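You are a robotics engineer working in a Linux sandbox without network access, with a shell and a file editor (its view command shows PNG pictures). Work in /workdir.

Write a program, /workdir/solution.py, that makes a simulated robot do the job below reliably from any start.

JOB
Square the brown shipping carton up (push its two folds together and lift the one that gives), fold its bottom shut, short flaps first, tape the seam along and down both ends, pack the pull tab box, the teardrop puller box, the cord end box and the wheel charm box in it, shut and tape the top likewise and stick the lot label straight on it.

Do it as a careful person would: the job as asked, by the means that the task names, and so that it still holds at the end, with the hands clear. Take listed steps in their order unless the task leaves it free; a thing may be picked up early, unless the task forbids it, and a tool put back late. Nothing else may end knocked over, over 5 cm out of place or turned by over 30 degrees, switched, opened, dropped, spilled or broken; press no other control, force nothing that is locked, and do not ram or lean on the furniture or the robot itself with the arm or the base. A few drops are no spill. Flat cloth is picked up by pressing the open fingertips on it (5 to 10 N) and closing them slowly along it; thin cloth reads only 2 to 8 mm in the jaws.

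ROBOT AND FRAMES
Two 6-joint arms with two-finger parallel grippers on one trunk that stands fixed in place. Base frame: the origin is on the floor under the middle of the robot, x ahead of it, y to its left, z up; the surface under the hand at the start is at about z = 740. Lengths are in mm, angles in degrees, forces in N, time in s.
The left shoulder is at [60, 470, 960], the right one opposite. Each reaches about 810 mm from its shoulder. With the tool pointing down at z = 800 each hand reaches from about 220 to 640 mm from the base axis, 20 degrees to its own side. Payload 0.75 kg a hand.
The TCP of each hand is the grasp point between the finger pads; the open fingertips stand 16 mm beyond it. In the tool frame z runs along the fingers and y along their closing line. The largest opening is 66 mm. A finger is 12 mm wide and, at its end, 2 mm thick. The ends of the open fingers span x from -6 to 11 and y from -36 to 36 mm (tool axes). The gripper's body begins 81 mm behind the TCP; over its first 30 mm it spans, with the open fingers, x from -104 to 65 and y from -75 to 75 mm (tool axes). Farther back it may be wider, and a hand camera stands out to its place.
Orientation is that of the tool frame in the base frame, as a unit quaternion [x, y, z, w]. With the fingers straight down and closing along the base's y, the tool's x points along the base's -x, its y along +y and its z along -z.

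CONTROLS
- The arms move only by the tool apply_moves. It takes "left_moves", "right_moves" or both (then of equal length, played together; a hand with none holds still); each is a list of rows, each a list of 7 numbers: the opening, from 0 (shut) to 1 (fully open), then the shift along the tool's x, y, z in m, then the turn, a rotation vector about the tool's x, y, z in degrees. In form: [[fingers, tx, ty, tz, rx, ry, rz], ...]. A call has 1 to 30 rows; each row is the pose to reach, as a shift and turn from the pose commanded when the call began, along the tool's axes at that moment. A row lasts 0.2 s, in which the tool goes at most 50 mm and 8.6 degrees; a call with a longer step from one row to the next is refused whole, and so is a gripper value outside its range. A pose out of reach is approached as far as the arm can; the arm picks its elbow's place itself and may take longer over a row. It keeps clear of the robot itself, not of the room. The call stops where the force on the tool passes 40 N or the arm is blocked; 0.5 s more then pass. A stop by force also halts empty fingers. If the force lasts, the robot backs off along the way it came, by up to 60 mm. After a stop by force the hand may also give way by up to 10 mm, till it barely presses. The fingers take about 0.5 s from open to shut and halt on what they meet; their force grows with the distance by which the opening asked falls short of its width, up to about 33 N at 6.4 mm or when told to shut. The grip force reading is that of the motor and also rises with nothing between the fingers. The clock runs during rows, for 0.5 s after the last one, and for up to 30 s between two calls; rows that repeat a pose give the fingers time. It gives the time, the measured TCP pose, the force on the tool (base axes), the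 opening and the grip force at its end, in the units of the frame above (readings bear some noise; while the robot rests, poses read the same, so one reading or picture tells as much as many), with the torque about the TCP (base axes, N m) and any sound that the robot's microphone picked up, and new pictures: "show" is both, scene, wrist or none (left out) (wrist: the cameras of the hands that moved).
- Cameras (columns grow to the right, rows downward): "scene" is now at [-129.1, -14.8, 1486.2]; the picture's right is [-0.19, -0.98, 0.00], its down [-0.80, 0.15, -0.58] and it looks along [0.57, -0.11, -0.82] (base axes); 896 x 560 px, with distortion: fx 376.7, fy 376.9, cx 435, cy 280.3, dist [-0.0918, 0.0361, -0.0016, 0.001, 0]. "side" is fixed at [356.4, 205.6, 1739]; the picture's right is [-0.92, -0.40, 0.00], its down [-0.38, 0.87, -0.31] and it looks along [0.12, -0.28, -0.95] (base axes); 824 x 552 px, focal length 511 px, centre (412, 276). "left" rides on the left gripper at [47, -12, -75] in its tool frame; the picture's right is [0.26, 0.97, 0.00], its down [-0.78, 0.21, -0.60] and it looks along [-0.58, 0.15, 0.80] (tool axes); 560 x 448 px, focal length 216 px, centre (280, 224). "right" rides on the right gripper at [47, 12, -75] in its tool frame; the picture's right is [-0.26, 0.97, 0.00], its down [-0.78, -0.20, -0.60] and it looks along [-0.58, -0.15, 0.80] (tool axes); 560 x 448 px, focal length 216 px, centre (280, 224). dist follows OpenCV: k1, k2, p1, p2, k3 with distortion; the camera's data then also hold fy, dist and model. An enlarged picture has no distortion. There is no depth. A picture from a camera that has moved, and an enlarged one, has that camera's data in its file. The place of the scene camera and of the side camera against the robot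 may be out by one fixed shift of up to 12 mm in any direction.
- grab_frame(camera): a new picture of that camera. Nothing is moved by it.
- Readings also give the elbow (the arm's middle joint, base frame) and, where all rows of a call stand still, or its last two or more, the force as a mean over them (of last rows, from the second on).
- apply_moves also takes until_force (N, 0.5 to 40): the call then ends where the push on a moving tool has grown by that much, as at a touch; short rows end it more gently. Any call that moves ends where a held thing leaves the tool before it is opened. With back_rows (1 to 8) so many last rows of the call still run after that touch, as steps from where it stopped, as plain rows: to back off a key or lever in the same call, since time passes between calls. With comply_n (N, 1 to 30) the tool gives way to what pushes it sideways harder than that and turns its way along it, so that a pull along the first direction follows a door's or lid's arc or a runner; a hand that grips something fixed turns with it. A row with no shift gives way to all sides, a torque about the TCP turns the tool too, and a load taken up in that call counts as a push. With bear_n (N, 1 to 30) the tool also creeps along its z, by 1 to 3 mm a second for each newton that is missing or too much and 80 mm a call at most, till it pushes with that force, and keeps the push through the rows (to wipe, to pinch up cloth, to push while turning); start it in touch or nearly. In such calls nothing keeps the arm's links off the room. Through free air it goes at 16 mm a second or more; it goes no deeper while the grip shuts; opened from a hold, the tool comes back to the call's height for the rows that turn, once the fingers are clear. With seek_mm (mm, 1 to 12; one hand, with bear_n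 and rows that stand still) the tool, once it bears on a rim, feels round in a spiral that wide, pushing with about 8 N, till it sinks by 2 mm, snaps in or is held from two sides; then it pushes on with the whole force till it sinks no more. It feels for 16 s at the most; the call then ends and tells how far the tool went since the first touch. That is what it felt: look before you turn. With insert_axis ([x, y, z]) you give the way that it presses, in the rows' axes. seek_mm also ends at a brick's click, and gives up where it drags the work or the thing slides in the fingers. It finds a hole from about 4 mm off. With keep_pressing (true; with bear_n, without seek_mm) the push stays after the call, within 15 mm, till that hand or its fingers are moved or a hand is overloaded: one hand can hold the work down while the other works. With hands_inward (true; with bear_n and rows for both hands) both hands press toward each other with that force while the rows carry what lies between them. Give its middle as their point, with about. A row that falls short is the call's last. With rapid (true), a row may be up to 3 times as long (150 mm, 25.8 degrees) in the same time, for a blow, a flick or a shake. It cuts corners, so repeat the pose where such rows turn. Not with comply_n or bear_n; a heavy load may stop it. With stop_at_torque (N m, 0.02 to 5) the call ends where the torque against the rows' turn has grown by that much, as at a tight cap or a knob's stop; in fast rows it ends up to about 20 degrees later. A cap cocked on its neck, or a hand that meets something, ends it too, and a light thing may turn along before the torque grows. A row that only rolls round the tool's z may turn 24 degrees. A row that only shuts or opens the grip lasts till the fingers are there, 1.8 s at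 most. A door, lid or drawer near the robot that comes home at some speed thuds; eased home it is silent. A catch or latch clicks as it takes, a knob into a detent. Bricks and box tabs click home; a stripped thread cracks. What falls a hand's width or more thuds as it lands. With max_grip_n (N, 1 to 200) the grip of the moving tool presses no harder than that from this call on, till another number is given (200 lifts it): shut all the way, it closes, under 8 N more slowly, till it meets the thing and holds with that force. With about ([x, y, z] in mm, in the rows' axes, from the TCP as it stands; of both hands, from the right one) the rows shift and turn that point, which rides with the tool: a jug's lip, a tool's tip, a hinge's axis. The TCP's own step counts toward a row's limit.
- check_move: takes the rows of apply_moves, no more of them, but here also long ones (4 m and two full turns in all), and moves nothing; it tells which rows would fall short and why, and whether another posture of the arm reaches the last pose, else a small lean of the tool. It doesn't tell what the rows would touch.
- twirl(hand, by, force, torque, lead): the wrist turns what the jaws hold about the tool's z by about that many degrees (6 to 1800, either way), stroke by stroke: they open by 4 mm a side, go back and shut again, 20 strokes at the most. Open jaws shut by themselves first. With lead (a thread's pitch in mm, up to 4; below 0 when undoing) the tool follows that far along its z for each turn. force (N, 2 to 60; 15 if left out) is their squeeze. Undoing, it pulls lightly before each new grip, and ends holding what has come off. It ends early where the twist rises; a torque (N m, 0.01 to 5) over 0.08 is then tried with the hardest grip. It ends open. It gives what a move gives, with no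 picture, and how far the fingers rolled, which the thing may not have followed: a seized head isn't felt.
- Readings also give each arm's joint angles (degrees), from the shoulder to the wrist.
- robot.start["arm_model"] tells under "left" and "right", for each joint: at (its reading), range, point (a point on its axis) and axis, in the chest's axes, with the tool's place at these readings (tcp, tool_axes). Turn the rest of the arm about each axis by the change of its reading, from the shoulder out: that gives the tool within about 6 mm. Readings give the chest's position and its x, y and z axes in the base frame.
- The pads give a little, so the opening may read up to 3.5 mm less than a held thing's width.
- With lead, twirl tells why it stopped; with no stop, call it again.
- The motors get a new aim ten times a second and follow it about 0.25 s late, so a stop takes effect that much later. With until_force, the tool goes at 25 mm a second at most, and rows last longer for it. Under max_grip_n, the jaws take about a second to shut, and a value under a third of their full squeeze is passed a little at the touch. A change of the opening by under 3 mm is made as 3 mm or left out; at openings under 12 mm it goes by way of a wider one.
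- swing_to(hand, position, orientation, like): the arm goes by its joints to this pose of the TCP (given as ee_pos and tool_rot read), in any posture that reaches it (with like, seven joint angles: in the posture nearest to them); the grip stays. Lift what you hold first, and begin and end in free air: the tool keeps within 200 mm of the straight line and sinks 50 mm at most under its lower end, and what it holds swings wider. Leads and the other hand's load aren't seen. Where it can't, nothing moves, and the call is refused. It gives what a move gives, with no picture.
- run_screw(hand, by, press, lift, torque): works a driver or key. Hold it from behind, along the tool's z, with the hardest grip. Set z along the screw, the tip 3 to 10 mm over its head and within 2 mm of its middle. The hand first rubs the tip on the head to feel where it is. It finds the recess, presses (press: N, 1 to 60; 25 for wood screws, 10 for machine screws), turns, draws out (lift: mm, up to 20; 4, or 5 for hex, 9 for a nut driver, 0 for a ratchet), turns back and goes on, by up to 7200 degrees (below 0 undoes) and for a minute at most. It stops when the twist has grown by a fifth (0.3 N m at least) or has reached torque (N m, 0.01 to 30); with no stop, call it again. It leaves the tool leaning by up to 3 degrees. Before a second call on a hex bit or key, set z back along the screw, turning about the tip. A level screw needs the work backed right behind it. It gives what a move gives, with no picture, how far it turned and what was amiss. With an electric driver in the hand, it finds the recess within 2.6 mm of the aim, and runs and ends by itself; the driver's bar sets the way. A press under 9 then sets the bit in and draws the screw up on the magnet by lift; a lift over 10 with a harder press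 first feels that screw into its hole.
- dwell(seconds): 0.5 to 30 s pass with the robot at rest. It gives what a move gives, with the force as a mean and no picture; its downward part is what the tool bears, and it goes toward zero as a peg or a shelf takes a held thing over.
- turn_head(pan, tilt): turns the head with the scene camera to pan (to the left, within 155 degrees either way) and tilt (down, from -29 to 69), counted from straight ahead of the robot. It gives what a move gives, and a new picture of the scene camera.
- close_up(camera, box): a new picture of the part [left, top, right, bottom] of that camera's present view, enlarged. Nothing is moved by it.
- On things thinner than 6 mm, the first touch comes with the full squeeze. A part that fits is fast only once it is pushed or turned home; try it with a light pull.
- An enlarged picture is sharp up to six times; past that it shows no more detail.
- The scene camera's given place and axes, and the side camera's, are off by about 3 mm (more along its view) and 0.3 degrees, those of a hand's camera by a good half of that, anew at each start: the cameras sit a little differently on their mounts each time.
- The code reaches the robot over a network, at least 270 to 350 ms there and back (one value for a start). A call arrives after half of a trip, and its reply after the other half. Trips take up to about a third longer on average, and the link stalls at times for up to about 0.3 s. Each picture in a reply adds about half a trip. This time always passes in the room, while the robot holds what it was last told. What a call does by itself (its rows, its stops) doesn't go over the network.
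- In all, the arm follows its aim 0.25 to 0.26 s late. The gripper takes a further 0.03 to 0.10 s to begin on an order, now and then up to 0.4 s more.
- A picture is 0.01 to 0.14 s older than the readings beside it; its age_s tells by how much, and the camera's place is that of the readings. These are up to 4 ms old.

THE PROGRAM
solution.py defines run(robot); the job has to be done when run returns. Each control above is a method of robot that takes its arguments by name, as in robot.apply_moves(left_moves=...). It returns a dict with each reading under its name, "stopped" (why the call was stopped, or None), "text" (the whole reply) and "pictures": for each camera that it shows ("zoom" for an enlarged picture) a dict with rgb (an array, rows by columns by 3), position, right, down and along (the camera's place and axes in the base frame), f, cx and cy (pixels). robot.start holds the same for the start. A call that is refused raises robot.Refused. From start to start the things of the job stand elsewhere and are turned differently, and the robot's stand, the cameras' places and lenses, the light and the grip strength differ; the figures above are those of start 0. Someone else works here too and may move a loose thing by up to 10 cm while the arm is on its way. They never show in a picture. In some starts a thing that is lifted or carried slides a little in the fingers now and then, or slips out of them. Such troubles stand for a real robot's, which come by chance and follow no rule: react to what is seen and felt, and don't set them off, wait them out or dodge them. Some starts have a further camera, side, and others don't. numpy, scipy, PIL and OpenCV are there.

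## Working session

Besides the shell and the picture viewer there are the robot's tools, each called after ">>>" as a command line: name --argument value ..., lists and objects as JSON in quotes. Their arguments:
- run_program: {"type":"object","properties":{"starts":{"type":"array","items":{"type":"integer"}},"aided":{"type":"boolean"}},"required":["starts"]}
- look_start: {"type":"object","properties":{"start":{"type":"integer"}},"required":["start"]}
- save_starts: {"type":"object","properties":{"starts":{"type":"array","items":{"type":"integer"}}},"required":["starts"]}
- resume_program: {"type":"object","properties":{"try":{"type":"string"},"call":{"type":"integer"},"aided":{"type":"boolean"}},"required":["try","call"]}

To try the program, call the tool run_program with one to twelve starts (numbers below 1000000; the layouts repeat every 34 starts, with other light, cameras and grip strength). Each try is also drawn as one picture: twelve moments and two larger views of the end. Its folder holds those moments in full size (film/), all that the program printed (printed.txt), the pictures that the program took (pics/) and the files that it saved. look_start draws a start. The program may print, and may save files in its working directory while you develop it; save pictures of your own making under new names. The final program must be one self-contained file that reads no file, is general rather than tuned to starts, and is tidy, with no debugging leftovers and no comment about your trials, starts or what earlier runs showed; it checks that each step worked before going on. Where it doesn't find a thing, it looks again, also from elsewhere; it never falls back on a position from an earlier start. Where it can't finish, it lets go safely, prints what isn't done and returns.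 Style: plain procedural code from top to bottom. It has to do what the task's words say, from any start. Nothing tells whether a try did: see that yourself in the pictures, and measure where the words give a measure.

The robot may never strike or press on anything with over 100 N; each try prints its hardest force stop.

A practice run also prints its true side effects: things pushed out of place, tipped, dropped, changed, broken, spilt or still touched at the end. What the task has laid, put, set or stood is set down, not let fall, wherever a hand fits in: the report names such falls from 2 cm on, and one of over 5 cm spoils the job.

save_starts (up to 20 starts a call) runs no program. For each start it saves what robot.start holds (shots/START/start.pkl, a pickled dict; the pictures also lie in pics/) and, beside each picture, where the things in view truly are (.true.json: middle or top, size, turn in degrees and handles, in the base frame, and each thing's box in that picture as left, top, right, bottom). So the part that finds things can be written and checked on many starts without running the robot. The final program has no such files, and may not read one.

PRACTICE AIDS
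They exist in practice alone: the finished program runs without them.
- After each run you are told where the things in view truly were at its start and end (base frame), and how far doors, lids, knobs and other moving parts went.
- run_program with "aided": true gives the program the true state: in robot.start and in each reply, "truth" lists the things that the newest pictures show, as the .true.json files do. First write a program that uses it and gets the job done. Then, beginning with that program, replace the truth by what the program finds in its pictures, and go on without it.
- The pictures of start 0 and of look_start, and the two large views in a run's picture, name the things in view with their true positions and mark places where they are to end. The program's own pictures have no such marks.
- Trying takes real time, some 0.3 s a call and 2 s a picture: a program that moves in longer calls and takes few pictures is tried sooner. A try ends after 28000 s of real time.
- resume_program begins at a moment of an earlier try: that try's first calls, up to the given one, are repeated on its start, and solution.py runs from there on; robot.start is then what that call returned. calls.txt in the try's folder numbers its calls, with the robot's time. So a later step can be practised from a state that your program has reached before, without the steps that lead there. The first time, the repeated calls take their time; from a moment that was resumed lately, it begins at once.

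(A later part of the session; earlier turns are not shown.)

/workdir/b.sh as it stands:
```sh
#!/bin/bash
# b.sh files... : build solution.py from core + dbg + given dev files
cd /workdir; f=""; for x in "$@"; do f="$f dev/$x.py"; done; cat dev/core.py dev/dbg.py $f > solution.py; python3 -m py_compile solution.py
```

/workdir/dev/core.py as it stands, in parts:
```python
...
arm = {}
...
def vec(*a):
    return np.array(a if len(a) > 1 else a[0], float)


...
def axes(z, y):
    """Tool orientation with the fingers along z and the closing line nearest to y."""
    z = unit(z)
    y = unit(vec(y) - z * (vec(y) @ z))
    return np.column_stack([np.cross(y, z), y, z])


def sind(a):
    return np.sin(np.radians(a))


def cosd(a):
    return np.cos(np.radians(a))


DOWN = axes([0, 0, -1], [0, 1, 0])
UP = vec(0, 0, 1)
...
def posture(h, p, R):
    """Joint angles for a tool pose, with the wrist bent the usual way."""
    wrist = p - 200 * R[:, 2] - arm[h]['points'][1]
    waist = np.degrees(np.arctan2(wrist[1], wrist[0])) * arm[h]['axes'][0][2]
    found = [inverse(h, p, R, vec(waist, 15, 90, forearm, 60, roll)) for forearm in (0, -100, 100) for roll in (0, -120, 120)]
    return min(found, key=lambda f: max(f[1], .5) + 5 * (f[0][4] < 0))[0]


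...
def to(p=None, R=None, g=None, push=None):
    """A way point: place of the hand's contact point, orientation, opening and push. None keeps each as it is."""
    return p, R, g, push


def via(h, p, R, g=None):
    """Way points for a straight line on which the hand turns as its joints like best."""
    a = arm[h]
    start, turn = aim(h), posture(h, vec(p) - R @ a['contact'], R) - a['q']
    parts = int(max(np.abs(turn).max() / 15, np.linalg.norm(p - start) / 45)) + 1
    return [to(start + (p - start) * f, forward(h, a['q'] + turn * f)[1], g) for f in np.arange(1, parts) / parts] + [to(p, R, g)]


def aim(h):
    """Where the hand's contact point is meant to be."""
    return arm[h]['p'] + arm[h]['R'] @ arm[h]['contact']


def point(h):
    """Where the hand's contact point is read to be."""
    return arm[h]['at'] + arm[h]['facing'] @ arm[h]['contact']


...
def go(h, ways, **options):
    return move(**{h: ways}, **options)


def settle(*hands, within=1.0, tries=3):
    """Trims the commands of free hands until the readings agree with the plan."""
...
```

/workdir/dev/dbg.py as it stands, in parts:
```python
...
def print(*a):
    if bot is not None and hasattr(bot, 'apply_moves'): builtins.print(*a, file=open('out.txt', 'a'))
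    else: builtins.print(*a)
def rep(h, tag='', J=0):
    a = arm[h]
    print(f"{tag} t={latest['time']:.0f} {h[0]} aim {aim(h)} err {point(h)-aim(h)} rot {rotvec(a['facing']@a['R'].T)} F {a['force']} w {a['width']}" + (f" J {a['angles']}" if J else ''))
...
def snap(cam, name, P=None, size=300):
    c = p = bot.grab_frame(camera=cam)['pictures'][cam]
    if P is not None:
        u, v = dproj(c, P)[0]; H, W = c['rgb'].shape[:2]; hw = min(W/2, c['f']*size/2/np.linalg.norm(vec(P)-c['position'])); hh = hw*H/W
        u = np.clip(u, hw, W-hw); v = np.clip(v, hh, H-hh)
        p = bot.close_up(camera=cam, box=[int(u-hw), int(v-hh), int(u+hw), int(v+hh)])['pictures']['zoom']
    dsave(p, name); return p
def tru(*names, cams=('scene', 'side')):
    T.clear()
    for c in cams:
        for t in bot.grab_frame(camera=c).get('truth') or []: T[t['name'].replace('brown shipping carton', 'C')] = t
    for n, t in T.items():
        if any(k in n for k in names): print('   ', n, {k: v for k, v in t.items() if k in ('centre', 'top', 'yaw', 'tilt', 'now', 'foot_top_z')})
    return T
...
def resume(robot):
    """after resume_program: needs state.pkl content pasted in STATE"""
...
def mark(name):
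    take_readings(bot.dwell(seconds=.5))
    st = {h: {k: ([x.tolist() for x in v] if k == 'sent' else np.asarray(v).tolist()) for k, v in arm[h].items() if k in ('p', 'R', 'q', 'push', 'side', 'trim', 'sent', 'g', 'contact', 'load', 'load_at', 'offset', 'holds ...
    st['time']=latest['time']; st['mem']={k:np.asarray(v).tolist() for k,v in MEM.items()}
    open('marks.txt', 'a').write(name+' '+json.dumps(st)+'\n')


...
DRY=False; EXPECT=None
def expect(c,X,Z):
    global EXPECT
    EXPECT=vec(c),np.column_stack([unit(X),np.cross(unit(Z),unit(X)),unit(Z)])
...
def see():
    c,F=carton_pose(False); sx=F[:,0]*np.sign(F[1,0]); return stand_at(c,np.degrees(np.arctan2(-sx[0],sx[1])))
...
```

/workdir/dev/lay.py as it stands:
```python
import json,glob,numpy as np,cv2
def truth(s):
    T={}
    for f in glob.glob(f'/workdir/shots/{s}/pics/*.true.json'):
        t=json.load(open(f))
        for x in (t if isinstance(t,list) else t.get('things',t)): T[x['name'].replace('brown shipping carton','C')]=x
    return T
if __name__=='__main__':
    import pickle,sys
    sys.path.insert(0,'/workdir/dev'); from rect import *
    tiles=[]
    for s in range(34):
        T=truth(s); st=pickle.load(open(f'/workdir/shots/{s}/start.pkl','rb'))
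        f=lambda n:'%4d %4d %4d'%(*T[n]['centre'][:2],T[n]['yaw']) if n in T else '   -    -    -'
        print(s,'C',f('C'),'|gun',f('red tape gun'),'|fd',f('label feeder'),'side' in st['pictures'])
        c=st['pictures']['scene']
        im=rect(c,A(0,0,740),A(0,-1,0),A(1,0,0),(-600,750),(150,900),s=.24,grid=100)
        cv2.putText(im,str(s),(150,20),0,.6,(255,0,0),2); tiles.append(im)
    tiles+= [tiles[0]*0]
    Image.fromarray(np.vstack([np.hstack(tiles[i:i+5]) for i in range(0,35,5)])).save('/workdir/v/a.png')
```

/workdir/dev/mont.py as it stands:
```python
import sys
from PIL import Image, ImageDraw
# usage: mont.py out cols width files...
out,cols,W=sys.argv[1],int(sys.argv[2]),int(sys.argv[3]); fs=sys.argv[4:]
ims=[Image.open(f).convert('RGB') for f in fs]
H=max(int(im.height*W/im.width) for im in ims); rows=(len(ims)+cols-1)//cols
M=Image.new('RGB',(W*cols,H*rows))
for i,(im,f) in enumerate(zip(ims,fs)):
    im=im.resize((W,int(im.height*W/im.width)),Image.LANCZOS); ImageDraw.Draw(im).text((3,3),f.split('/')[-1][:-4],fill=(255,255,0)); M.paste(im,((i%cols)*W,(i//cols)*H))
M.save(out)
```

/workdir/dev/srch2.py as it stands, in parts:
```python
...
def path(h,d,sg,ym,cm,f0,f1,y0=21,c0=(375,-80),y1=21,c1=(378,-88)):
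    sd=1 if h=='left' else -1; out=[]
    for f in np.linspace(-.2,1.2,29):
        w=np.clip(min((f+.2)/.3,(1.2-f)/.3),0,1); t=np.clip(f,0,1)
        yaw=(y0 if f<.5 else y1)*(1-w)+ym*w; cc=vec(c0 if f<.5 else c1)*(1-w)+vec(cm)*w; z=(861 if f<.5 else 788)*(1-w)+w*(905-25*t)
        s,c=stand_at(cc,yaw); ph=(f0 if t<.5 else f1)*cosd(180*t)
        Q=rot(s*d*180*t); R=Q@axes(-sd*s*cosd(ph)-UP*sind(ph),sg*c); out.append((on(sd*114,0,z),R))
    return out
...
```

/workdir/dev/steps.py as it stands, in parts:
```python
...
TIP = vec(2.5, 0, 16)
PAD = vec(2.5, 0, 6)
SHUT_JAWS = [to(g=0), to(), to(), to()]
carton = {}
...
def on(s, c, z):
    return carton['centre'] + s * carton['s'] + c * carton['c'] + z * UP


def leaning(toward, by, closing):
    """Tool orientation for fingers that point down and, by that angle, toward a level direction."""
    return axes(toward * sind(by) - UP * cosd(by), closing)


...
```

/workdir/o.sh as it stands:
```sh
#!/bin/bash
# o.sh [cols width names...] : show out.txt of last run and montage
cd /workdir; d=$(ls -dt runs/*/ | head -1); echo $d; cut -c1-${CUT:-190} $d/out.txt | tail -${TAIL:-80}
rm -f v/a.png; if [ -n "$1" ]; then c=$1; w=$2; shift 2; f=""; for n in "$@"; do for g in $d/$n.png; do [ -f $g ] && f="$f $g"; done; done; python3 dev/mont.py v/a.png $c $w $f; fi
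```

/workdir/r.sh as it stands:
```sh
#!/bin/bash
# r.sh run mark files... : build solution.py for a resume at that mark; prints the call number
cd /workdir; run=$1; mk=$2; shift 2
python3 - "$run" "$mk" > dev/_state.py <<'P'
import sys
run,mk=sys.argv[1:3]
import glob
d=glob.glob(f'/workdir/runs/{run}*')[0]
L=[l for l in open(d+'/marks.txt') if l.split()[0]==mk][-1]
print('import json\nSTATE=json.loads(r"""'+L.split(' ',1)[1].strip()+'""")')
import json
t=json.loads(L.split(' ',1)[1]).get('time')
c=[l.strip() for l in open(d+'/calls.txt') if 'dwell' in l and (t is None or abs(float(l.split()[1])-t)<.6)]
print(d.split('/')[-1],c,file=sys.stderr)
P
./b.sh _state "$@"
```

View /workdir/shots/29/pics/000_scene.png

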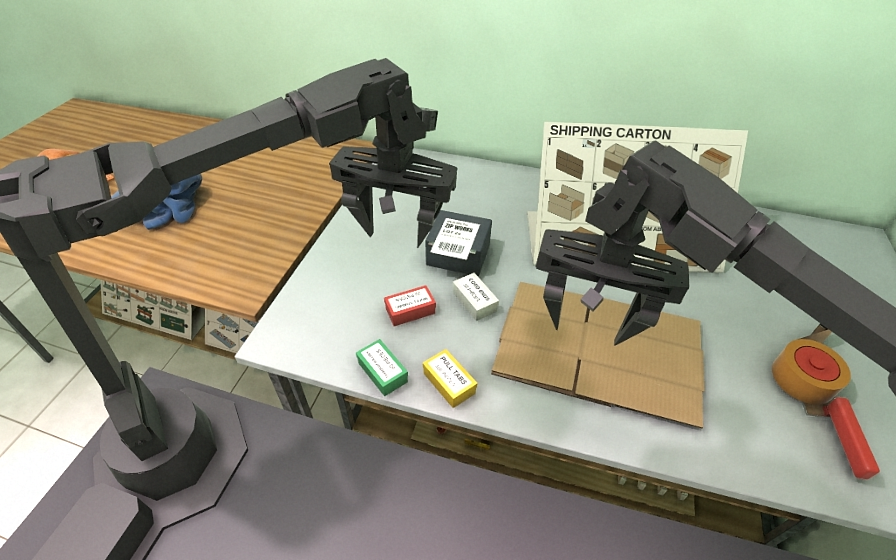

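```bash
cd /workdir && ls runs | tail -70 | tr '\n' ' '; ls runs/059_start29; cat runs/059_start29/marks.txt | cut -c1-60; python3 - <<'E'
import sys; sys.path.insert(0,'dev')
from lay import truth
for s in range(34):
    T=truth(s)
    f=lambda n:'%4d %4d %4d'%(*T[n]['centre'][:2],T[n]['yaw']) if n in T else '   -    -    -'
    print(s,'C',f('C'),'|fd',f('label feeder'),'|lab',f('lot label'),'|',*[f(n)+';' for n in ['pull tab box','teardrop puller box','cord end box','wheel charm box']])
E
```

```text
003_start4 004_start4 005_start4 006_start4 007_start4 008_start27 009_start27 010_start27 011_start27 012_start27 013_start27 014_start27 015_start29 016_start29 017_start29 017_start4 018_start29 019_start29 020_start29 021_start29 022_start29 023_start29 024_start29 025_start29 025_start4 026_start29 027_start29 028_start29 029_start29 030_start29 031_start29 032_start29 033_start29 034_start29 035_start27 035_start29 035_start4 036_start29 037_start29 038_start29 039_start29 040_start29 041_start29 042_start29 043_start29 044_start29 045_start29 046_start29 047_start29 048_start29 049_start29 050_start29 051_start29 052_start29 053_start29 054_start29 055_start29 056_start29 057_start29 058_start29 059_start29 060_start29 calls.txt
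d0.json
d0.png
film
film.png
marks.txt
out.txt
pics
printed.txt
solution.py
shorts {"left": {"contact": [2.5, 0.0, 16.0], "load": 0.0, "
shut {"left": {"contact": [2.5, 0.0, 16.0], "load": 0.0, "lo
taped {"left": {"contact": [2.5, 0.0, 16.0], "load": 0.0, "l
back {"left": {"contact": [2.5, 0.0, 16.0], "load": 0.0, "lo
0 C    -    -    - |fd  671   85  -95 |lab  645   87  -95 |  416   34   -2;  402  156 -176;  527   41  -67;  536  160    7;
1 C  424 -117  -65 |fd  679  125  -78 |lab  654  119  -78 |  371  111   29;  426  251   34;  487   95  179;  551  195  112;
2 C  468 -109  -87 |fd  617  105  -74 |lab  592   98  -74 |  315   72 -138;  348  219  128;  469  131   65;  507  257  115;
3 C  470  -90  -90 |fd  680  165  -90 |lab  654  165  -90 |  393  129  162;  397  244  -89;  537  119 -111;  540  250  169;
4 C  439 -120  -91 |fd  613  167  -90 |lab  587  166  -90 |  327  118  171;  356  240  120;  472   70   18;  484  258  -24;
5 C  339 -191  -52 |fd  580  115  -90 |lab  554  115  -90 |  335   48   -3;  306  149  -74;  457   86  179;  434  183  -87;
6 C  370 -240  -90 |fd  580   15  -90 |lab  554   15  -90 |  265  -31  176;  265   91  -38;  458  -63  121;  423   71  -21;
7 C  398 -152  -88 |fd  601  102  -77 |lab  575   96  -77 |  299   46  104;  347  200   77;  428   30  150;  456  200   15;
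8 C  405 -196  -58 |fd  630   71  -87 |lab  604   70  -87 |  333    5 -171;  308  161  -13;  475   34   89;  480  148   38;
9 C  414  -77  -72 |fd  630  215  -90 |lab  604  215  -90 |  322  144  -37;  300  264 -175;  518  163  101;  463  288  156;
10 C    -    -    - |fd    -    -    - |lab  654  115  -90 |  407   34 -114;  388  191   48;  549   47  -13;  547  143  179;
11 C    -    -    - |fd  663   79  -81 |lab  638   75  -81 |  371   36   45;  345  174   10;  490   25    3;  503  170   22;
12 C    -    -    - |fd    -    -    - |lab  645  171 -101 |  364  106   28;  399  221  -42;  513   79  103;  497  215   95;
13 C  470  -90  -90 |fd    -    -    - |lab  654  165  -90 |  385   95  -46;  341  233   49;  520  128  124;  510  220    2;
14 C  470 -140  -90 |fd  680  115  -90 |lab  654  115  -90 |  385   60    3;  352  154   46;  494   36  -54;  534  161   47;
15 C  509 -138  -89 |fd  730  158  -89 |lab  704  158  -89 |  480   93   41;  401  250    9;  600   81   79;  598  253 -102;
16 C  470 -140  -90 |fd  680  115  -90 |lab  654  115  -90 |  372   25  162;  332  159   81;  510   60   -2;  492  174   81;
17 C    -    -    - |fd  624  162  -79 |lab  598  157  -79 |  339   91  100;  372  254   49;  478   93   54;  492  211  -86;
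18 C  427 -208  -84 |fd  622   25  -82 |lab  596   21  -82 |  321   -7 -153;  328  124 -145;  439   43  -83;  476  146  169;
19 C    -    -    - |fd  627   37  -90 |lab  601   37  -90 |  327   38   39;  334  141  162;  499   40   68;  468  157  -35;
20 C  449 -268  -70 |fd    -    -    - |lab  598   69  -90 |  326  -18  177;  314   89  -65;  507    2  108;  453  132  -36;
21 C  433 -234 -118 |fd  630   50 -108 |lab  605   58 -108 |  312   -8 -109;  315  148  -82;  478   -8   48;  491  132  -58;
22 C  429 -127  -73 |fd  673   97  -91 |lab  647   98  -91 |  373   64  -39;  369  189  152;  531   53   -1;  492  165   21;
23 C  384 -215  -90 |fd  630   65  -90 |lab  604   65  -90 |  326   35  -44;  316  152  -64;  498   -9  121;  489  157  130;
24 C    -    -    - |fd  626  171  -98 |lab  600  175  -98 |  345  125   -6;  347  278   17;  485  189    7;  472  304 -127;
25 C  409 -194  -82 |fd  629   77  -96 |lab  603   80  -96 |  324   -6  154;  313  160 -163;  468   26  -25;  461  145   61;
26 C  470 -140  -90 |fd  680  115  -90 |lab  654  115  -90 |  414   38   84;  350  158  150;  527   57  -22;  518  153    1;
27 C  413 -130  -95 |fd  620  172  -93 |lab  594  174  -93 |  299  132  -64;  299  277  -96;  458  186    2;  462  280 -137;
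28 C  471 -109  -63 |fd  664   68 -107 |lab  640   75 -107 |  404   72   35;  372  194   41;  528   76 -180;  521  168    6;
29 C    -    -    - |fd  680  215  -90 |lab  654  215  -90 |  355  142 -127;  342  263   54;  557  146 -133;  495  263  129;
30 C  435 -147 -108 |fd  625  167  -85 |lab  599  164  -85 |  347   94 -113;  312  238  115;  504   85 -108;  469  199 -174;
31 C  412 -223  -83 |fd  630   65  -90 |lab  604   65  -90 |  300  -25 -100;  358  130  -71;  484    3  174;  478  149   11;
32 C  436 -245  -68 |fd  618   49  -84 |lab  592   46  -84 |  361   -2  -96;  321  102    6;  487   15  165;  456  158 -148;
33 C    -    -    - |fd  648  100  -94 |lab  622  102  -94 |  356   87  104;  341  199  162;  495   25  -69;  509  210  111;
```

```bash
cd /workdir && cat > dev/e32.py <<'E'
MARKS=()
def lab():
    if DRY: return
    tru(); 
    for n,t in T.items():
        if 'label' in n: print('   ',n,{k:v for k,v in t.items() if k not in('name','box')})
def run(robot):
    resume(robot); expect([377,-81,788],[-.358,.934,0],UP); top=836
    s,c=see(); lab()
    go('right',via('right',vec(330,-380,1000),DOWN))
    tip=vec(597,215,815); d=vec(1,0,0); a=arm['left']; a['contact']=PAD
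    snap('scene','d0',vec(650,215,800),220); snap('scene','d1',vec(730,-60,850),420)
    for sg in (1,-1):
        R=axes(d*cosd(24)-UP*sind(24),sg*UP); print(sg,posture('left',tip,R))
    R=axes(d*cosd(24)-UP*sind(24),UP)
    go('left',via('left',tip-70*d+90*UP,R,.6)+[to(tip-35*d+10*UP)]); settle('left'); rep('left',J=1)
    snap('left','d2'); snap('left','d3',tip+20*d,160)
    mark('before')
    go('left',[to(tip+12*d)],step=8); settle('left'); rep('left'); snap('left','d4',tip+20*d,120)
    go('left',SHUT_JAWS); rep('left'); lab(); snap('left','d5',tip+20*d,160)
    a['holds']='label'
    p=aim('left')
    for k,(b,u) in enumerate(((0,10),(15,25),(30,50),(50,90))):
        go('left',[to(p-b*d+u*UP),to()],step=6); rep('left'); lab(); snap('left',f'e{k}',point('left')+40*d,220)
    snap('scene','e4',point('left')+30*d,250); snap('side','e5',point('left')+30*d,250)
    mark('held')
E
./r.sh 059 back steps e32 && python3 dev/dry.py -v | tail -20
```

```text
L [291] r [ 330. -380. 1000.] [ 20. -13. 114.  -4.  78.  17.]
L [297] l [562. 215. 825.] [  39.   39.  105. -120.   43.   58.]
L [297] l [562. 215. 825.] [  39.   40.  106. -120.   42.   58.]
L [297] l [562. 215. 825.] [  39.   40.  105. -120.   43.   58.]
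L [297] l [562. 215. 825.] [  39.   40.  106. -120.   42.   58.]
L [300] l [609. 215. 815.] [  35.   45.   95. -120.   38.   53.]
L [300] l [609. 215. 815.] [  35.   45.   96. -120.   39.   54.]
L [300] l [609. 215. 815.] [  35.   45.   95. -120.   38.   53.]
L [300] l [609. 215. 815.] [  35.   45.   96. -120.   39.   54.]
L [301] l [609. 215. 815.] [  35.   45.   96. -120.   39.   54.]
L [305] l [609. 215. 825.] [  35.   42.   97. -119.   38.   52.]
L [305] l [594. 215. 840.] [  36.   38.  100. -117.   39.   52.]
L [305] l [579. 215. 865.] [  38.   34.  104. -114.   39.   49.]
L [305] l [559. 215. 905.] [  39.   26.  107. -108.   38.   43.]
dry done059_start29 ['500 837.6 s dwell']
```

>>> resume_program --try "059_start29" --call 500 --aided true

```text
start 29: the program ran to its end; ended at 890 s after 52 calls; force stops 0; side effects: lot label is still touched; picture: runs/061_start29/film.png
truly, at the start (base frame, mm): pull tab box middle [355.0, 142.0, 757.0], turned -127.0 degrees; brown shipping carton inside top [474.0, -34.0, 818.0], turned -92.0 degrees; teardrop puller box middle [342.0, 263.0, 757.0], turned 54.0 degrees; cord end box middle [557.0, 146.0, 757.0], turned -133.0 degrees; wheel charm box middle [495.0, 263.0, 757.0], turned 129.0 degrees; lot label middle [654.0, 215.0, 815.0], turned -90.0 degrees; brown shipping carton left bottom flap middle [435.0, 2.0, 748.0], turned to 0.0 degrees (shut 90.0, open 0.0); brown shipping carton front bottom flap middle [430.0, -33.0, 742.0], turned to 0.0 degrees (shut 90.0, open 0.0); brown shipping carton back bottom flap middle [425.0, -182.0, 751.0], turned to 0.0 degrees (shut 90.0, open 0.0); brown shipping carton right bottom flap middle [428.0, -218.0, 744.0], turned to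 -0.0 degrees (shut 90.0, open 0.0); brown shipping carton left wall middle [515.0, 0.0, 748.0], turned to 2.0 degrees (shut 90.0, open 0.0); brown shipping carton back wall middle [509.0, -185.0, 751.0], turned to 178.0 degrees (shut 90.0, open 0.0); brown shipping carton left top flap middle [595.0, -3.0, 748.0], turned to 0.0 degrees (shut 90.0, open 0.0); label feeder middle [680.0, 215.0, 777.0], turned -90.0 degrees; brown shipping carton front top flap middle [597.0, -38.0, 742.0], turned to 0.0 degrees (shut 90.0, open 0.0)
truly, at the end (base frame, mm): brown shipping carton middle [449.0, -54.0, 787.0], turned -69.0 degrees; lot label middle [591.0, 216.0, 875.0], turned -90.0 degrees; label feeder middle [680.0, 215.0, 777.0], turned -90.0 degrees; brown shipping carton right top flap middle [403.0, -150.0, 829.0], turned to 90.0 degrees (shut 90.0, open 0.0); brown shipping carton right wall middle [416.0, -185.0, 787.0], turned to 90.1 degrees (shut 90.0, open 0.0); brown shipping carton left wall middle [337.0, 24.0, 787.0], turned to 90.1 degrees (shut 90.0, open 0.0); brown shipping carton left top flap middle [350.0, -12.0, 829.0], turned to 90.0 degrees (shut 90.0, open 0.0); brown shipping carton front top flap middle [413.0, -67.0, 833.0], turned to 90.3 degrees (shut 90.0, open 0.0); red tape gun middle [515.0, -496.0, 769.0], turned 8.0 degrees; brown shipping carton back top flap middle [340.0, -94.0, 833.0], turned to 90.2 degrees (shut 90.0, open 0.0); brown shipping carton back wall middle [305.0, -108.0, 787.0], turned to 89.9 degrees (shut 90.0, open 0.0)
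truly, parts that move: brown shipping carton left bottom flap turns from 90 (shut) to 0 (open) degrees: 0 at the start, 0 to 0 on the way, 0 at the end; brown shipping carton front bottom flap turns from 90 (shut) to 0 (open) degrees: 0 at the start, 0 to 0 on the way, 0 at the end; brown shipping carton back bottom flap turns from 90 (shut) to 0 (open) degrees: 0 at the start, 0 to 0 on the way, 0 at the end; brown shipping carton right bottom flap turns from 90 (shut) to 0 (open) degrees: -0 at the start, -0 to -0 on the way, -0 at the end; brown shipping carton left wall turns from 90 (shut) to 0 (open) degrees: 2 at the start, 2 to 90.2 on the way, 90.1 at the end; brown shipping carton back wall turns from 90 (shut) to 0 (open) degrees: 178 at the start, 89.8 to 178 on the way, 89.9 at the end; brown shipping carton left top flap turns from 90 (shut) to 0 (open) degrees: 0 at the start, 0 to 90 on the way, 90 at the end; brown shipping carton front top flap turns from 90 (shut) to 0 (open) degrees: 0 at the start, 0 to 90.3 on the way, 90.3 at the end
```

```bash
cd /workdir && CUT=260 ./o.sh 4 420 d0 d1 d2 d3 d4 d5 e0 e1 e2 e3 e4 e5
```

```text
runs/061_start29/
    lot label {'centre': [654.0, 215.0, 815.0], 'size': [76.0, 114.0, 0.0], 'yaw': -90.0, 'tilt': 0, 'foot_top_z': [814.0, 816.0]}
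    label feeder {'centre': [680.0, 215.0, 777.0], 'size': [120.0, 118.0, 75.0], 'yaw': -90.0, 'tilt': 0, 'foot_top_z': [740.0, 815.0]}
1 [  35.8   44.3   97.7 -122.    39.1   55.1]
-1 [  35.7   44.3   97.7 -122.2   39.  -124.8]
 t=854 l aim [562. 215. 825.] err [-0.4  0.4  0.8] rot [ 0.4  0.  -0.2] F [ 9.6 -6.9 -9.5] w 39.7 J [  39.4   38.9  106.4 -120.9   42.5   57. ]
 t=863 l aim [609. 215. 815.] err [-0.1 -0.6 -0.8] rot [ 0.1  0.  -0.5] F [-9.1  5.8  5.5] w 39.7
 t=868 l aim [609. 215. 815.] err [ 3.9 -1.3  8.4] rot [-0.1 -1.3 -0.3] F [-10.9   7.   10.4] w 3.2
    lot label {'centre': [654.0, 215.0, 819.0], 'size': [76.0, 114.0, 0.0], 'yaw': -90.0, 'tilt': 0, 'foot_top_z': [815.0, 824.0]}
    label feeder {'centre': [680.0, 215.0, 777.0], 'size': [120.0, 118.0, 75.0], 'yaw': -90.0, 'tilt': 0, 'foot_top_z': [740.0, 815.0]}
 t=872 l aim [609. 215. 825.] err [1.1 0.9 3.6] rot [-0.2 -0.1 -0.2] F [10.3 -7.1 -7.6] w 0.0
    lot label {'centre': [652.0, 217.0, 823.0], 'size': [76.0, 114.0, 0.0], 'yaw': -90.0, 'tilt': 0, 'foot_top_z': [815.0, 831.0]}
    label feeder {'centre': [680.0, 215.0, 777.0], 'size': [120.0, 118.0, 75.0], 'yaw': -90.0, 'tilt': 0, 'foot_top_z': [740.0, 815.0]}
 t=875 l aim [594. 215. 840.] err [-0.2  0.4  0. ] rot [ 0.1 -0.2 -0. ] F [10.1 -6.  -8.8] w 0.0
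    lot label {'centre': [635.0, 217.0, 829.0], 'size': [76.0, 114.0, 0.0], 'yaw': -89.0, 'tilt': 13, 'foot_top_z': [815.0, 843.0]}
    label feeder {'centre': [680.0, 215.0, 777.0], 'size': [120.0, 118.0, 75.0], 'yaw': -90.0, 'tilt': 0, 'foot_top_z': [740.0, 815.0]}
 t=879 l aim [579. 215. 865.] err [-0.   1.7  2. ] rot [ 0.1 -0.3  0.2] F [ 9.2 -6.5 -8.7] w 0.0
    lot label {'centre': [616.0, 218.0, 843.0], 'size': [76.0, 114.0, 0.0], 'yaw': -89.0, 'tilt': 31, 'foot_top_z': [815.0, 870.0]}
    label feeder {'centre': [680.0, 215.0, 777.0], 'size': [120.0, 118.0, 75.0], 'yaw': -90.0, 'tilt': 0, 'foot_top_z': [740.0, 815.0]}
 t=884 l aim [559. 215. 905.] err [-0.8  0.3 -0.5] rot [ 0.1  0.2 -0. ] F [ 9.5 -7.8 -7.5] w 0.0
    lot label {'centre': [592.0, 216.0, 875.0], 'size': [76.0, 114.0, 0.0], 'yaw': -90.0, 'tilt': 38, 'foot_top_z': [843.0, 908.0]}
    label feeder {'centre': [680.0, 215.0, 777.0], 'size': [120.0, 118.0, 75.0], 'yaw': -90.0, 'tilt': 0, 'foot_top_z': [740.0, 815.0]}
```

View /workdir/v/a.png

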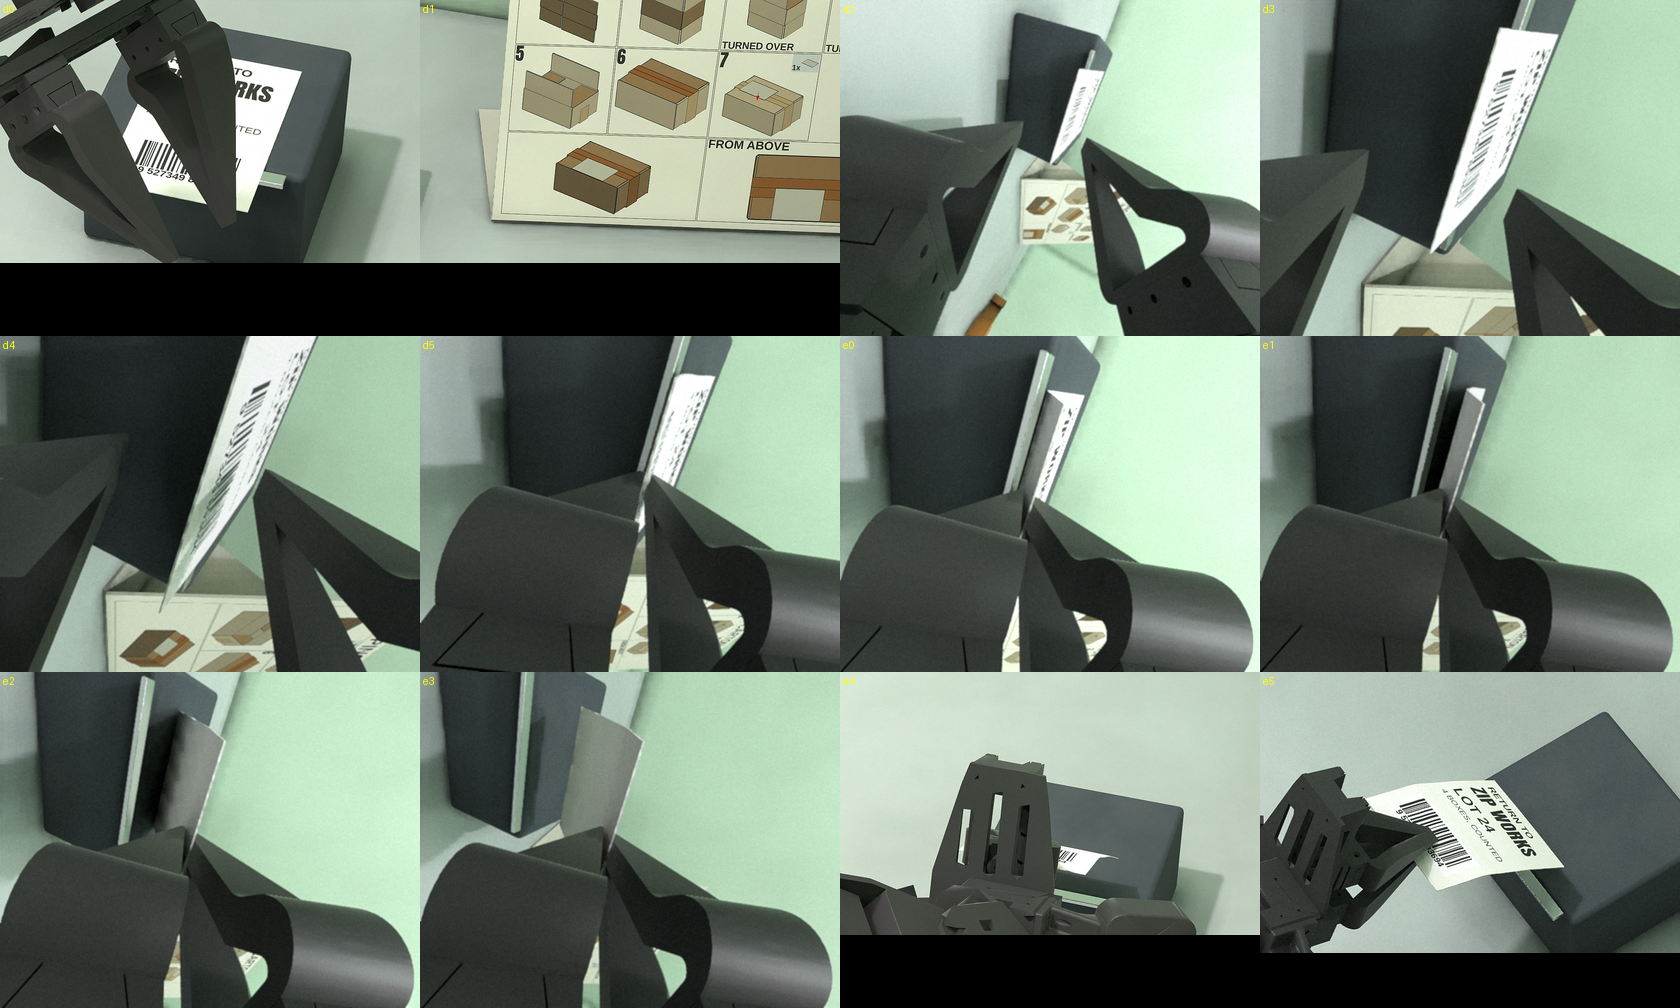

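```bash
cd /workdir && cat > dev/e33.py <<'E'
MARKS=()
def lab():
    if DRY: return
    tru(); K=np.column_stack([carton['s'],carton['c'],UP]); t=T.get('lot label')
    if t: print('    label',K.T@(vec(t['centre'])-carton['centre']),'yaw',t['yaw']-carton['yaw'],t['tilt'],t['foot_top_z'],t['size'])
def run(robot):
    resume(robot); expect([377,-81,788],[-.358,.934,0],UP); top=836
    s,c=see(); a=arm['left']
    snap('scene','d0',vec(740,-150,850),480); snap('scene','d1',vec(735,-200,790),200)
    def hold(l): return axes(-s*cosd(l)-UP*sind(l),UP)
    C=-25
    go('left',to(aim('left')+30*UP))
    go('left',via('left',on(45,C,top+95),hold(24))); settle('left'); rep('left',J=1); lab()
    snap('left','d2',point('left')-40*s,220); snap('scene','d3',on(0,0,top+30),300)
    mark('above')
    for k,(x,z) in enumerate(((38,72),(40,60),(44,45),(48,30),(51,18),(53,9))):
        go('left',[to(on(x,C,top+z)),to()],step=5); rep('left'); lab()
        if k%2: snap('scene',f'e{k}',on(20,C,top+10),200)
    mark('laid')
    arm['right']['contact']=TIP
    R=leaning(s,35,-c)
    go('right',via('right',on(-45,C,top+60),R,.6)+[to(on(-42,C,top+15))]); settle('right')
    go('right',[to(on(-42,C,top+1)),to(push=-5*UP),to()],step=5); rep('right'); lab()
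    go('right',[to(on(0,C,top+1)),to()],step=5); rep('right'); lab(); snap('scene','f0',on(20,C,top+10),200)
    a['holds']=None
    go('left',[to(aim('left')+6*UP,g=.2),to(),to()],step=4); lab(); snap('scene','f1',on(20,C,top+10),200)
    go('left',[to(aim('left')+15*s),to()],step=4); lab(); snap('scene','f2',on(20,C,top+10),200)
    go('left',[to(aim('left')+30*s+5*UP),to()],step=4); lab(); snap('scene','f3',on(20,C,top+10),200)
    go('left',to(on(200,50,top+100)))
    go('right',[to(on(54,C,top+1)),to()],step=5); rep('right'); lab()
    go('right',[to(push=[0,0,0]),to(on(40,C,top+40)),to(on(-150,-30,top+120))]); lab()
    snap('scene','f4',on(0,0,top),300); snap('side','f5',on(0,0,top),300)
E
./r.sh 061 held steps e33 && python3 dev/dry.py | tail -20
```

```text
dry done061_start29 ['552 889.4 s dwell']
```

>>> resume_program --try "061_start29" --call 552 --aided true

```text
start 29: the program ran to its end; ended at 975 s after 82 calls; force stops 0; side effects: none; picture: runs/062_start29/film.png
truly, at the start (base frame, mm): pull tab box middle [355.0, 142.0, 757.0], turned -127.0 degrees; brown shipping carton inside top [474.0, -34.0, 818.0], turned -92.0 degrees; teardrop puller box middle [342.0, 263.0, 757.0], turned 54.0 degrees; cord end box middle [557.0, 146.0, 757.0], turned -133.0 degrees; wheel charm box middle [495.0, 263.0, 757.0], turned 129.0 degrees; lot label middle [654.0, 215.0, 815.0], turned -90.0 degrees; brown shipping carton left bottom flap middle [435.0, 2.0, 748.0], turned to 0.0 degrees (shut 90.0, open 0.0); brown shipping carton front bottom flap middle [430.0, -33.0, 742.0], turned to 0.0 degrees (shut 90.0, open 0.0); brown shipping carton back bottom flap middle [425.0, -182.0, 751.0], turned to 0.0 degrees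 (shut 90.0, open 0.0); brown shipping carton right bottom flap middle [428.0, -218.0, 744.0], turned to -0.0 degrees (shut 90.0, open 0.0); brown shipping carton left wall middle [515.0, 0.0, 748.0], turned to 2.0 degrees (shut 90.0, open 0.0); brown shipping carton back wall middle [509.0, -185.0, 751.0], turned to 178.0 degrees (shut 90.0, open 0.0); brown shipping carton left top flap middle [595.0, -3.0, 748.0], turned to 0.0 degrees (shut 90.0, open 0.0); label feeder middle [680.0, 215.0, 777.0], turned -90.0 degrees; brown shipping carton front top flap middle [597.0, -38.0, 742.0], turned to 0.0 degrees (shut 90.0, open 0.0)
truly, at the end (base frame, mm): brown shipping carton middle [436.0, -12.0, 787.0], turned -74.0 degrees; lot label middle [337.0, -31.0, 836.0], turned -164.0 degrees; brown shipping carton left top flap middle [342.0, 39.0, 829.0], turned to 90.0 degrees (shut 90.0, open 0.0); brown shipping carton left wall middle [331.0, 76.0, 787.0], turned to 90.2 degrees (shut 90.0, open 0.0); brown shipping carton front top flap middle [399.0, -22.0, 833.0], turned to 90.1 degrees (shut 90.0, open 0.0); brown shipping carton right top flap middle [381.0, -103.0, 829.0], turned to 90.0 degrees (shut 90.0, open 0.0); brown shipping carton back top flap middle [324.0, -42.0, 833.0], turned to 90.3 degrees (shut 90.0, open 0.0); brown shipping carton right wall middle [391.0, -140.0, 787.0], turned to 90.2 degrees (shut 90.0, open 0.0); brown shipping carton back wall middle [287.0, -52.0, 787.0], turned to 89.8 degrees (shut 90.0, open 0.0); brown shipping carton right bottom flap middle [381.0, -103.0, 745.0], turned to 89.7 degrees (shut 90.0, open 0.0); red tape gun middle [515.0, -496.0, 769.0], turned 8.0 degrees; label feeder middle [680.0, 215.0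, 777.0], turned -90.0 degrees
truly, parts that move: brown shipping carton left bottom flap turns from 90 (shut) to 0 (open) degrees: 0 at the start, 0 to 0 on the way, 0 at the end; brown shipping carton front bottom flap turns from 90 (shut) to 0 (open) degrees: 0 at the start, 0 to 0 on the way, 0 at the end; brown shipping carton back bottom flap turns from 90 (shut) to 0 (open) degrees: 0 at the start, 0 to 0 on the way, 0 at the end; brown shipping carton right bottom flap turns from 90 (shut) to 0 (open) degrees: -0 at the start, -0 to 89.7 on the way, 89.7 at the end; brown shipping carton left wall turns from 90 (shut) to 0 (open) degrees: 2 at the start, 2 to 90.2 on the way, 90.2 at the end; brown shipping carton back wall turns from 90 (shut) to 0 (open) degrees: 178 at the start, 89.8 to 178 on the way, 89.8 at the end; brown shipping carton left top flap turns from 90 (shut) to 0 (open) degrees: 0 at the start, 0 to 90 on the way, 90 at the end; brown shipping carton front top flap turns from 90 (shut) to 0 (open) degrees: 0 at the start, 0 to 90.3 on the way, 90.1 at the end
```

```bash
cd /workdir && CUT=260 ./o.sh 4 420 d0 d1 d2 d3 e1 e3 e5 f0 f1 f3 f4 f5
```

```text
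runs/062_start29/
 t=909 l aim [337.7 -47.4 931. ] err [-1.2  0.1  0.1] rot [-0.1  0.  -0. ] F [  5.4 -10.6  -5.6] w 0.0 J [ 58.7  23.5 107.5 149.2  19.2 115. ]
    label [ 10.1 -25.  901. ] yaw -179.6586231009716 38 [868.0, 933.0] [76.0, 114.0, 0.0]
 t=916 l aim [340.2 -53.9 908. ] err [-1.6 -1.6  0.8] rot [-0.1 -0.  -0. ] F [-5.1  9.5  3.7] w 0.0
    label [  1.9 -26.  878. ] yaw -179.6586231009716 38 [846.0, 910.0] [76.0, 114.0, 0.0]
 t=918 l aim [339.5 -52.1 896. ] err [-2.4 -2.5  0.6] rot [-0.2 -0.2 -0.2] F [ 0.7 -3.1  5.4] w 0.0
    label [  2.3 -26.9 866. ] yaw -179.6586231009716 37 [835.0, 898.0] [76.0, 114.0, 0.0]
 t=922 l aim [338.1 -48.3 881. ] err [-0.9 -0.2  0.6] rot [-0.1 -0.2  0. ] F [ 1.2 -1.7  4.6] w 0.0
    label [  3.5 -24.3 859. ] yaw -179.6586231009716 26 [834.0, 883.0] [76.0, 114.0, 0.0]
 t=925 l aim [336.7 -44.6 866. ] err [-0.5 -0.5  0.2] rot [-0.2 -0.1  0.1] F [ 1.3 -1.3  4.4] w 0.0
    label [  5.3 -23.6 851. ] yaw -179.6586231009716 16 [834.0, 867.0] [76.0, 114.0, 0.0]
 t=928 l aim [335.6 -41.8 854. ] err [-0.1 -0.7  0. ] rot [-0.2 -0.1 -0. ] F [ 2.  -4.3  4.3] w 0.0
    label [  6.6 -24.2 845. ] yaw -179.6586231009716 4 [835.0, 855.0] [76.0, 114.0, 0.0]
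 t=931 l aim [334.9 -39.9 845. ] err [ 0.3 -2.2  5.2] rot [-1.  -0.3  0. ] F [ 2.7 -5.5  6. ] w 0.0
    label [  6.6 -24.2 843. ] yaw -179.6586231009716 1 [835.0, 851.0] [76.0, 114.0, 0.0]
 t=945 r aim [ 368.4 -128.8  837. ] err [0.4 0.3 4.7] rot [-0.1 -0.4  0.2] F [ 3.6  2.  19. ] w 39.7
    label [  7.6 -23.8 842. ] yaw -179.6586231009716 0 [835.0, 850.0] [76.0, 114.0, 0.0]
 t=949 r aim [353.6 -89.5 837. ] err [ 22.2 -20.5   5.4] rot [-1.  -1.5 -1.5] F [ -3.6 -15.4  20. ] w 40.1
    label [  7.6 -23.8 842. ] yaw -178.6586231009716 0 [835.0, 850.0] [76.0, 114.0, 0.0]
    label [ 10.7 -23.7 839. ] yaw -179.6586231009716 0 [834.0, 844.0] [76.0, 114.0, 0.0]
    label [ 10.7 -23.7 838. ] yaw -179.6586231009716 0 [834.0, 843.0] [76.0, 114.0, 0.0]
    label [ 10.7 -23.7 836. ] yaw -179.6586231009716 0 [834.0, 837.0] [76.0, 114.0, 0.0]
 t=968 r aim [334.5 -39.  837. ] err [ 26.2 -18.8   5.4] rot [-1.1 -1.8 -1.6] F [ -3.  -14.3  17.4] w 40.1
    label [ 55.8 -18.5 836. ] yaw -182.6586231009716 0 [834.0, 837.0] [76.0, 114.0, 0.0]
    label [ 60.6 -19.9 836. ] yaw -184.6586231009716 0 [834.0, 837.0] [76.0, 114.0, 0.0]
```

View /workdir/v/a.png

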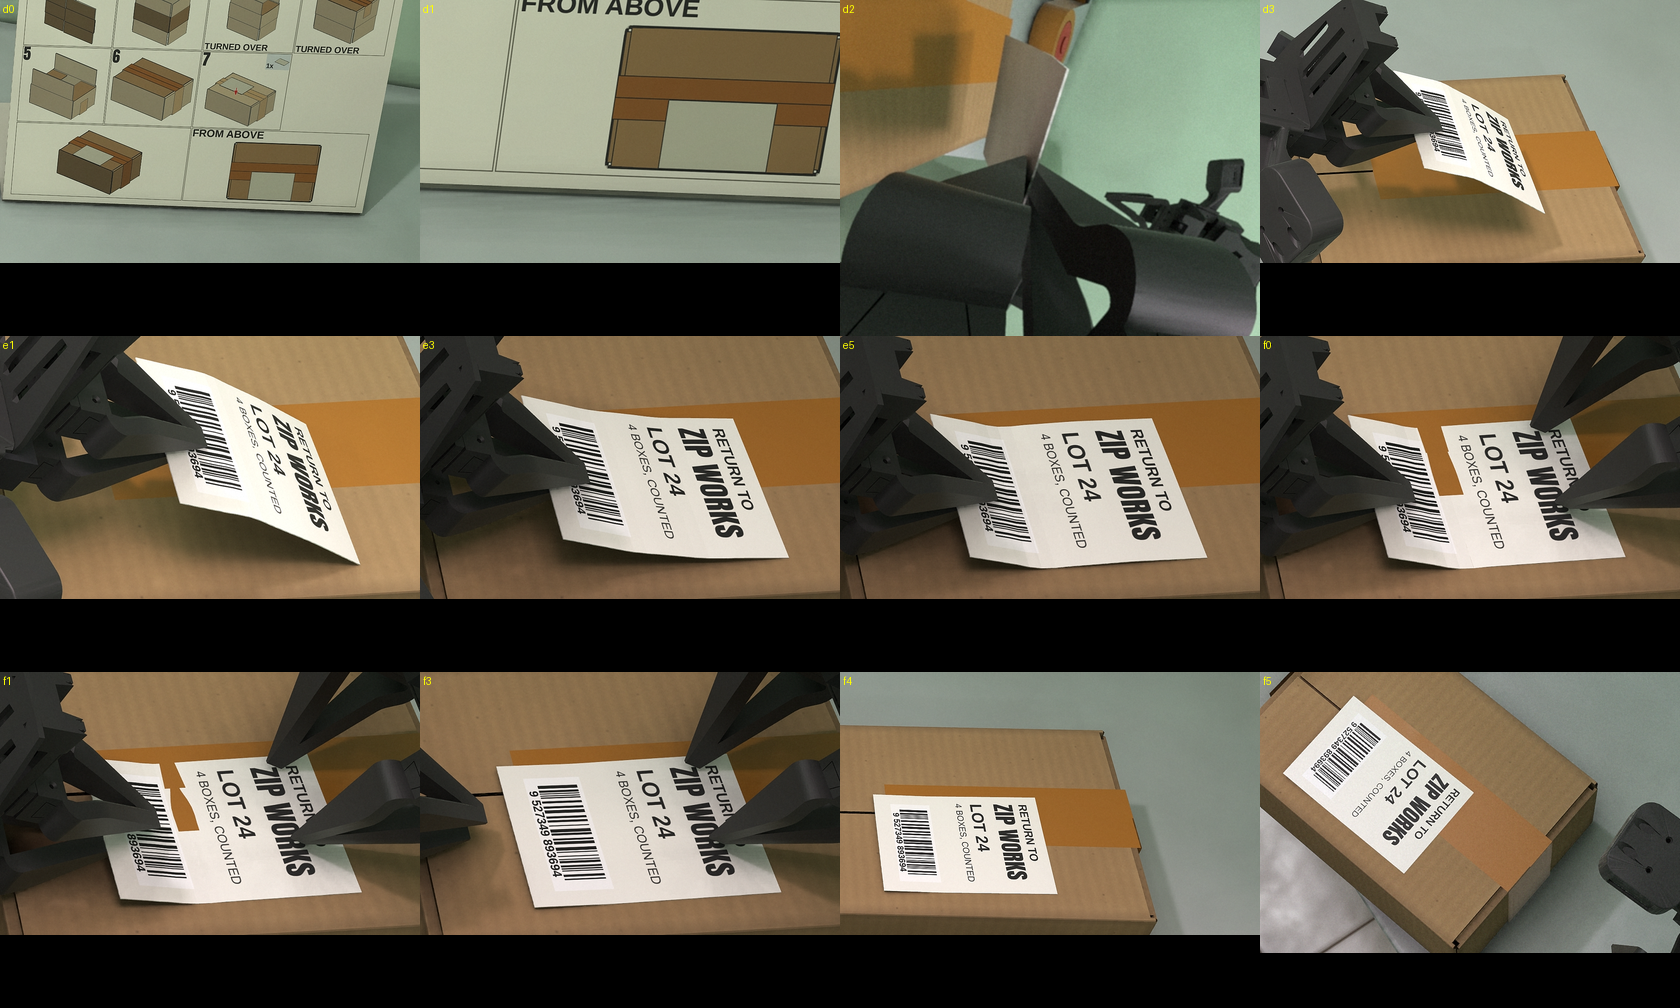

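```bash
cd /workdir
python3 - <<'E'
from PIL import Image
import numpy as np
ims=[Image.open(f'/workdir/shots/{s}/pics/000_scene.png').convert('RGB') for s in range(34)]
W=300
tiles=[np.array(i.resize((W,188))) for i in ims]+[np.zeros((188,W,3),np.uint8)]*2
Image.fromarray(np.vstack([np.hstack(tiles[i:i+6]) for i in range(0,36,6)])).save('/workdir/v/a.png')
print({i.size for i in ims})
E
```

```text
{(896, 560)}
```

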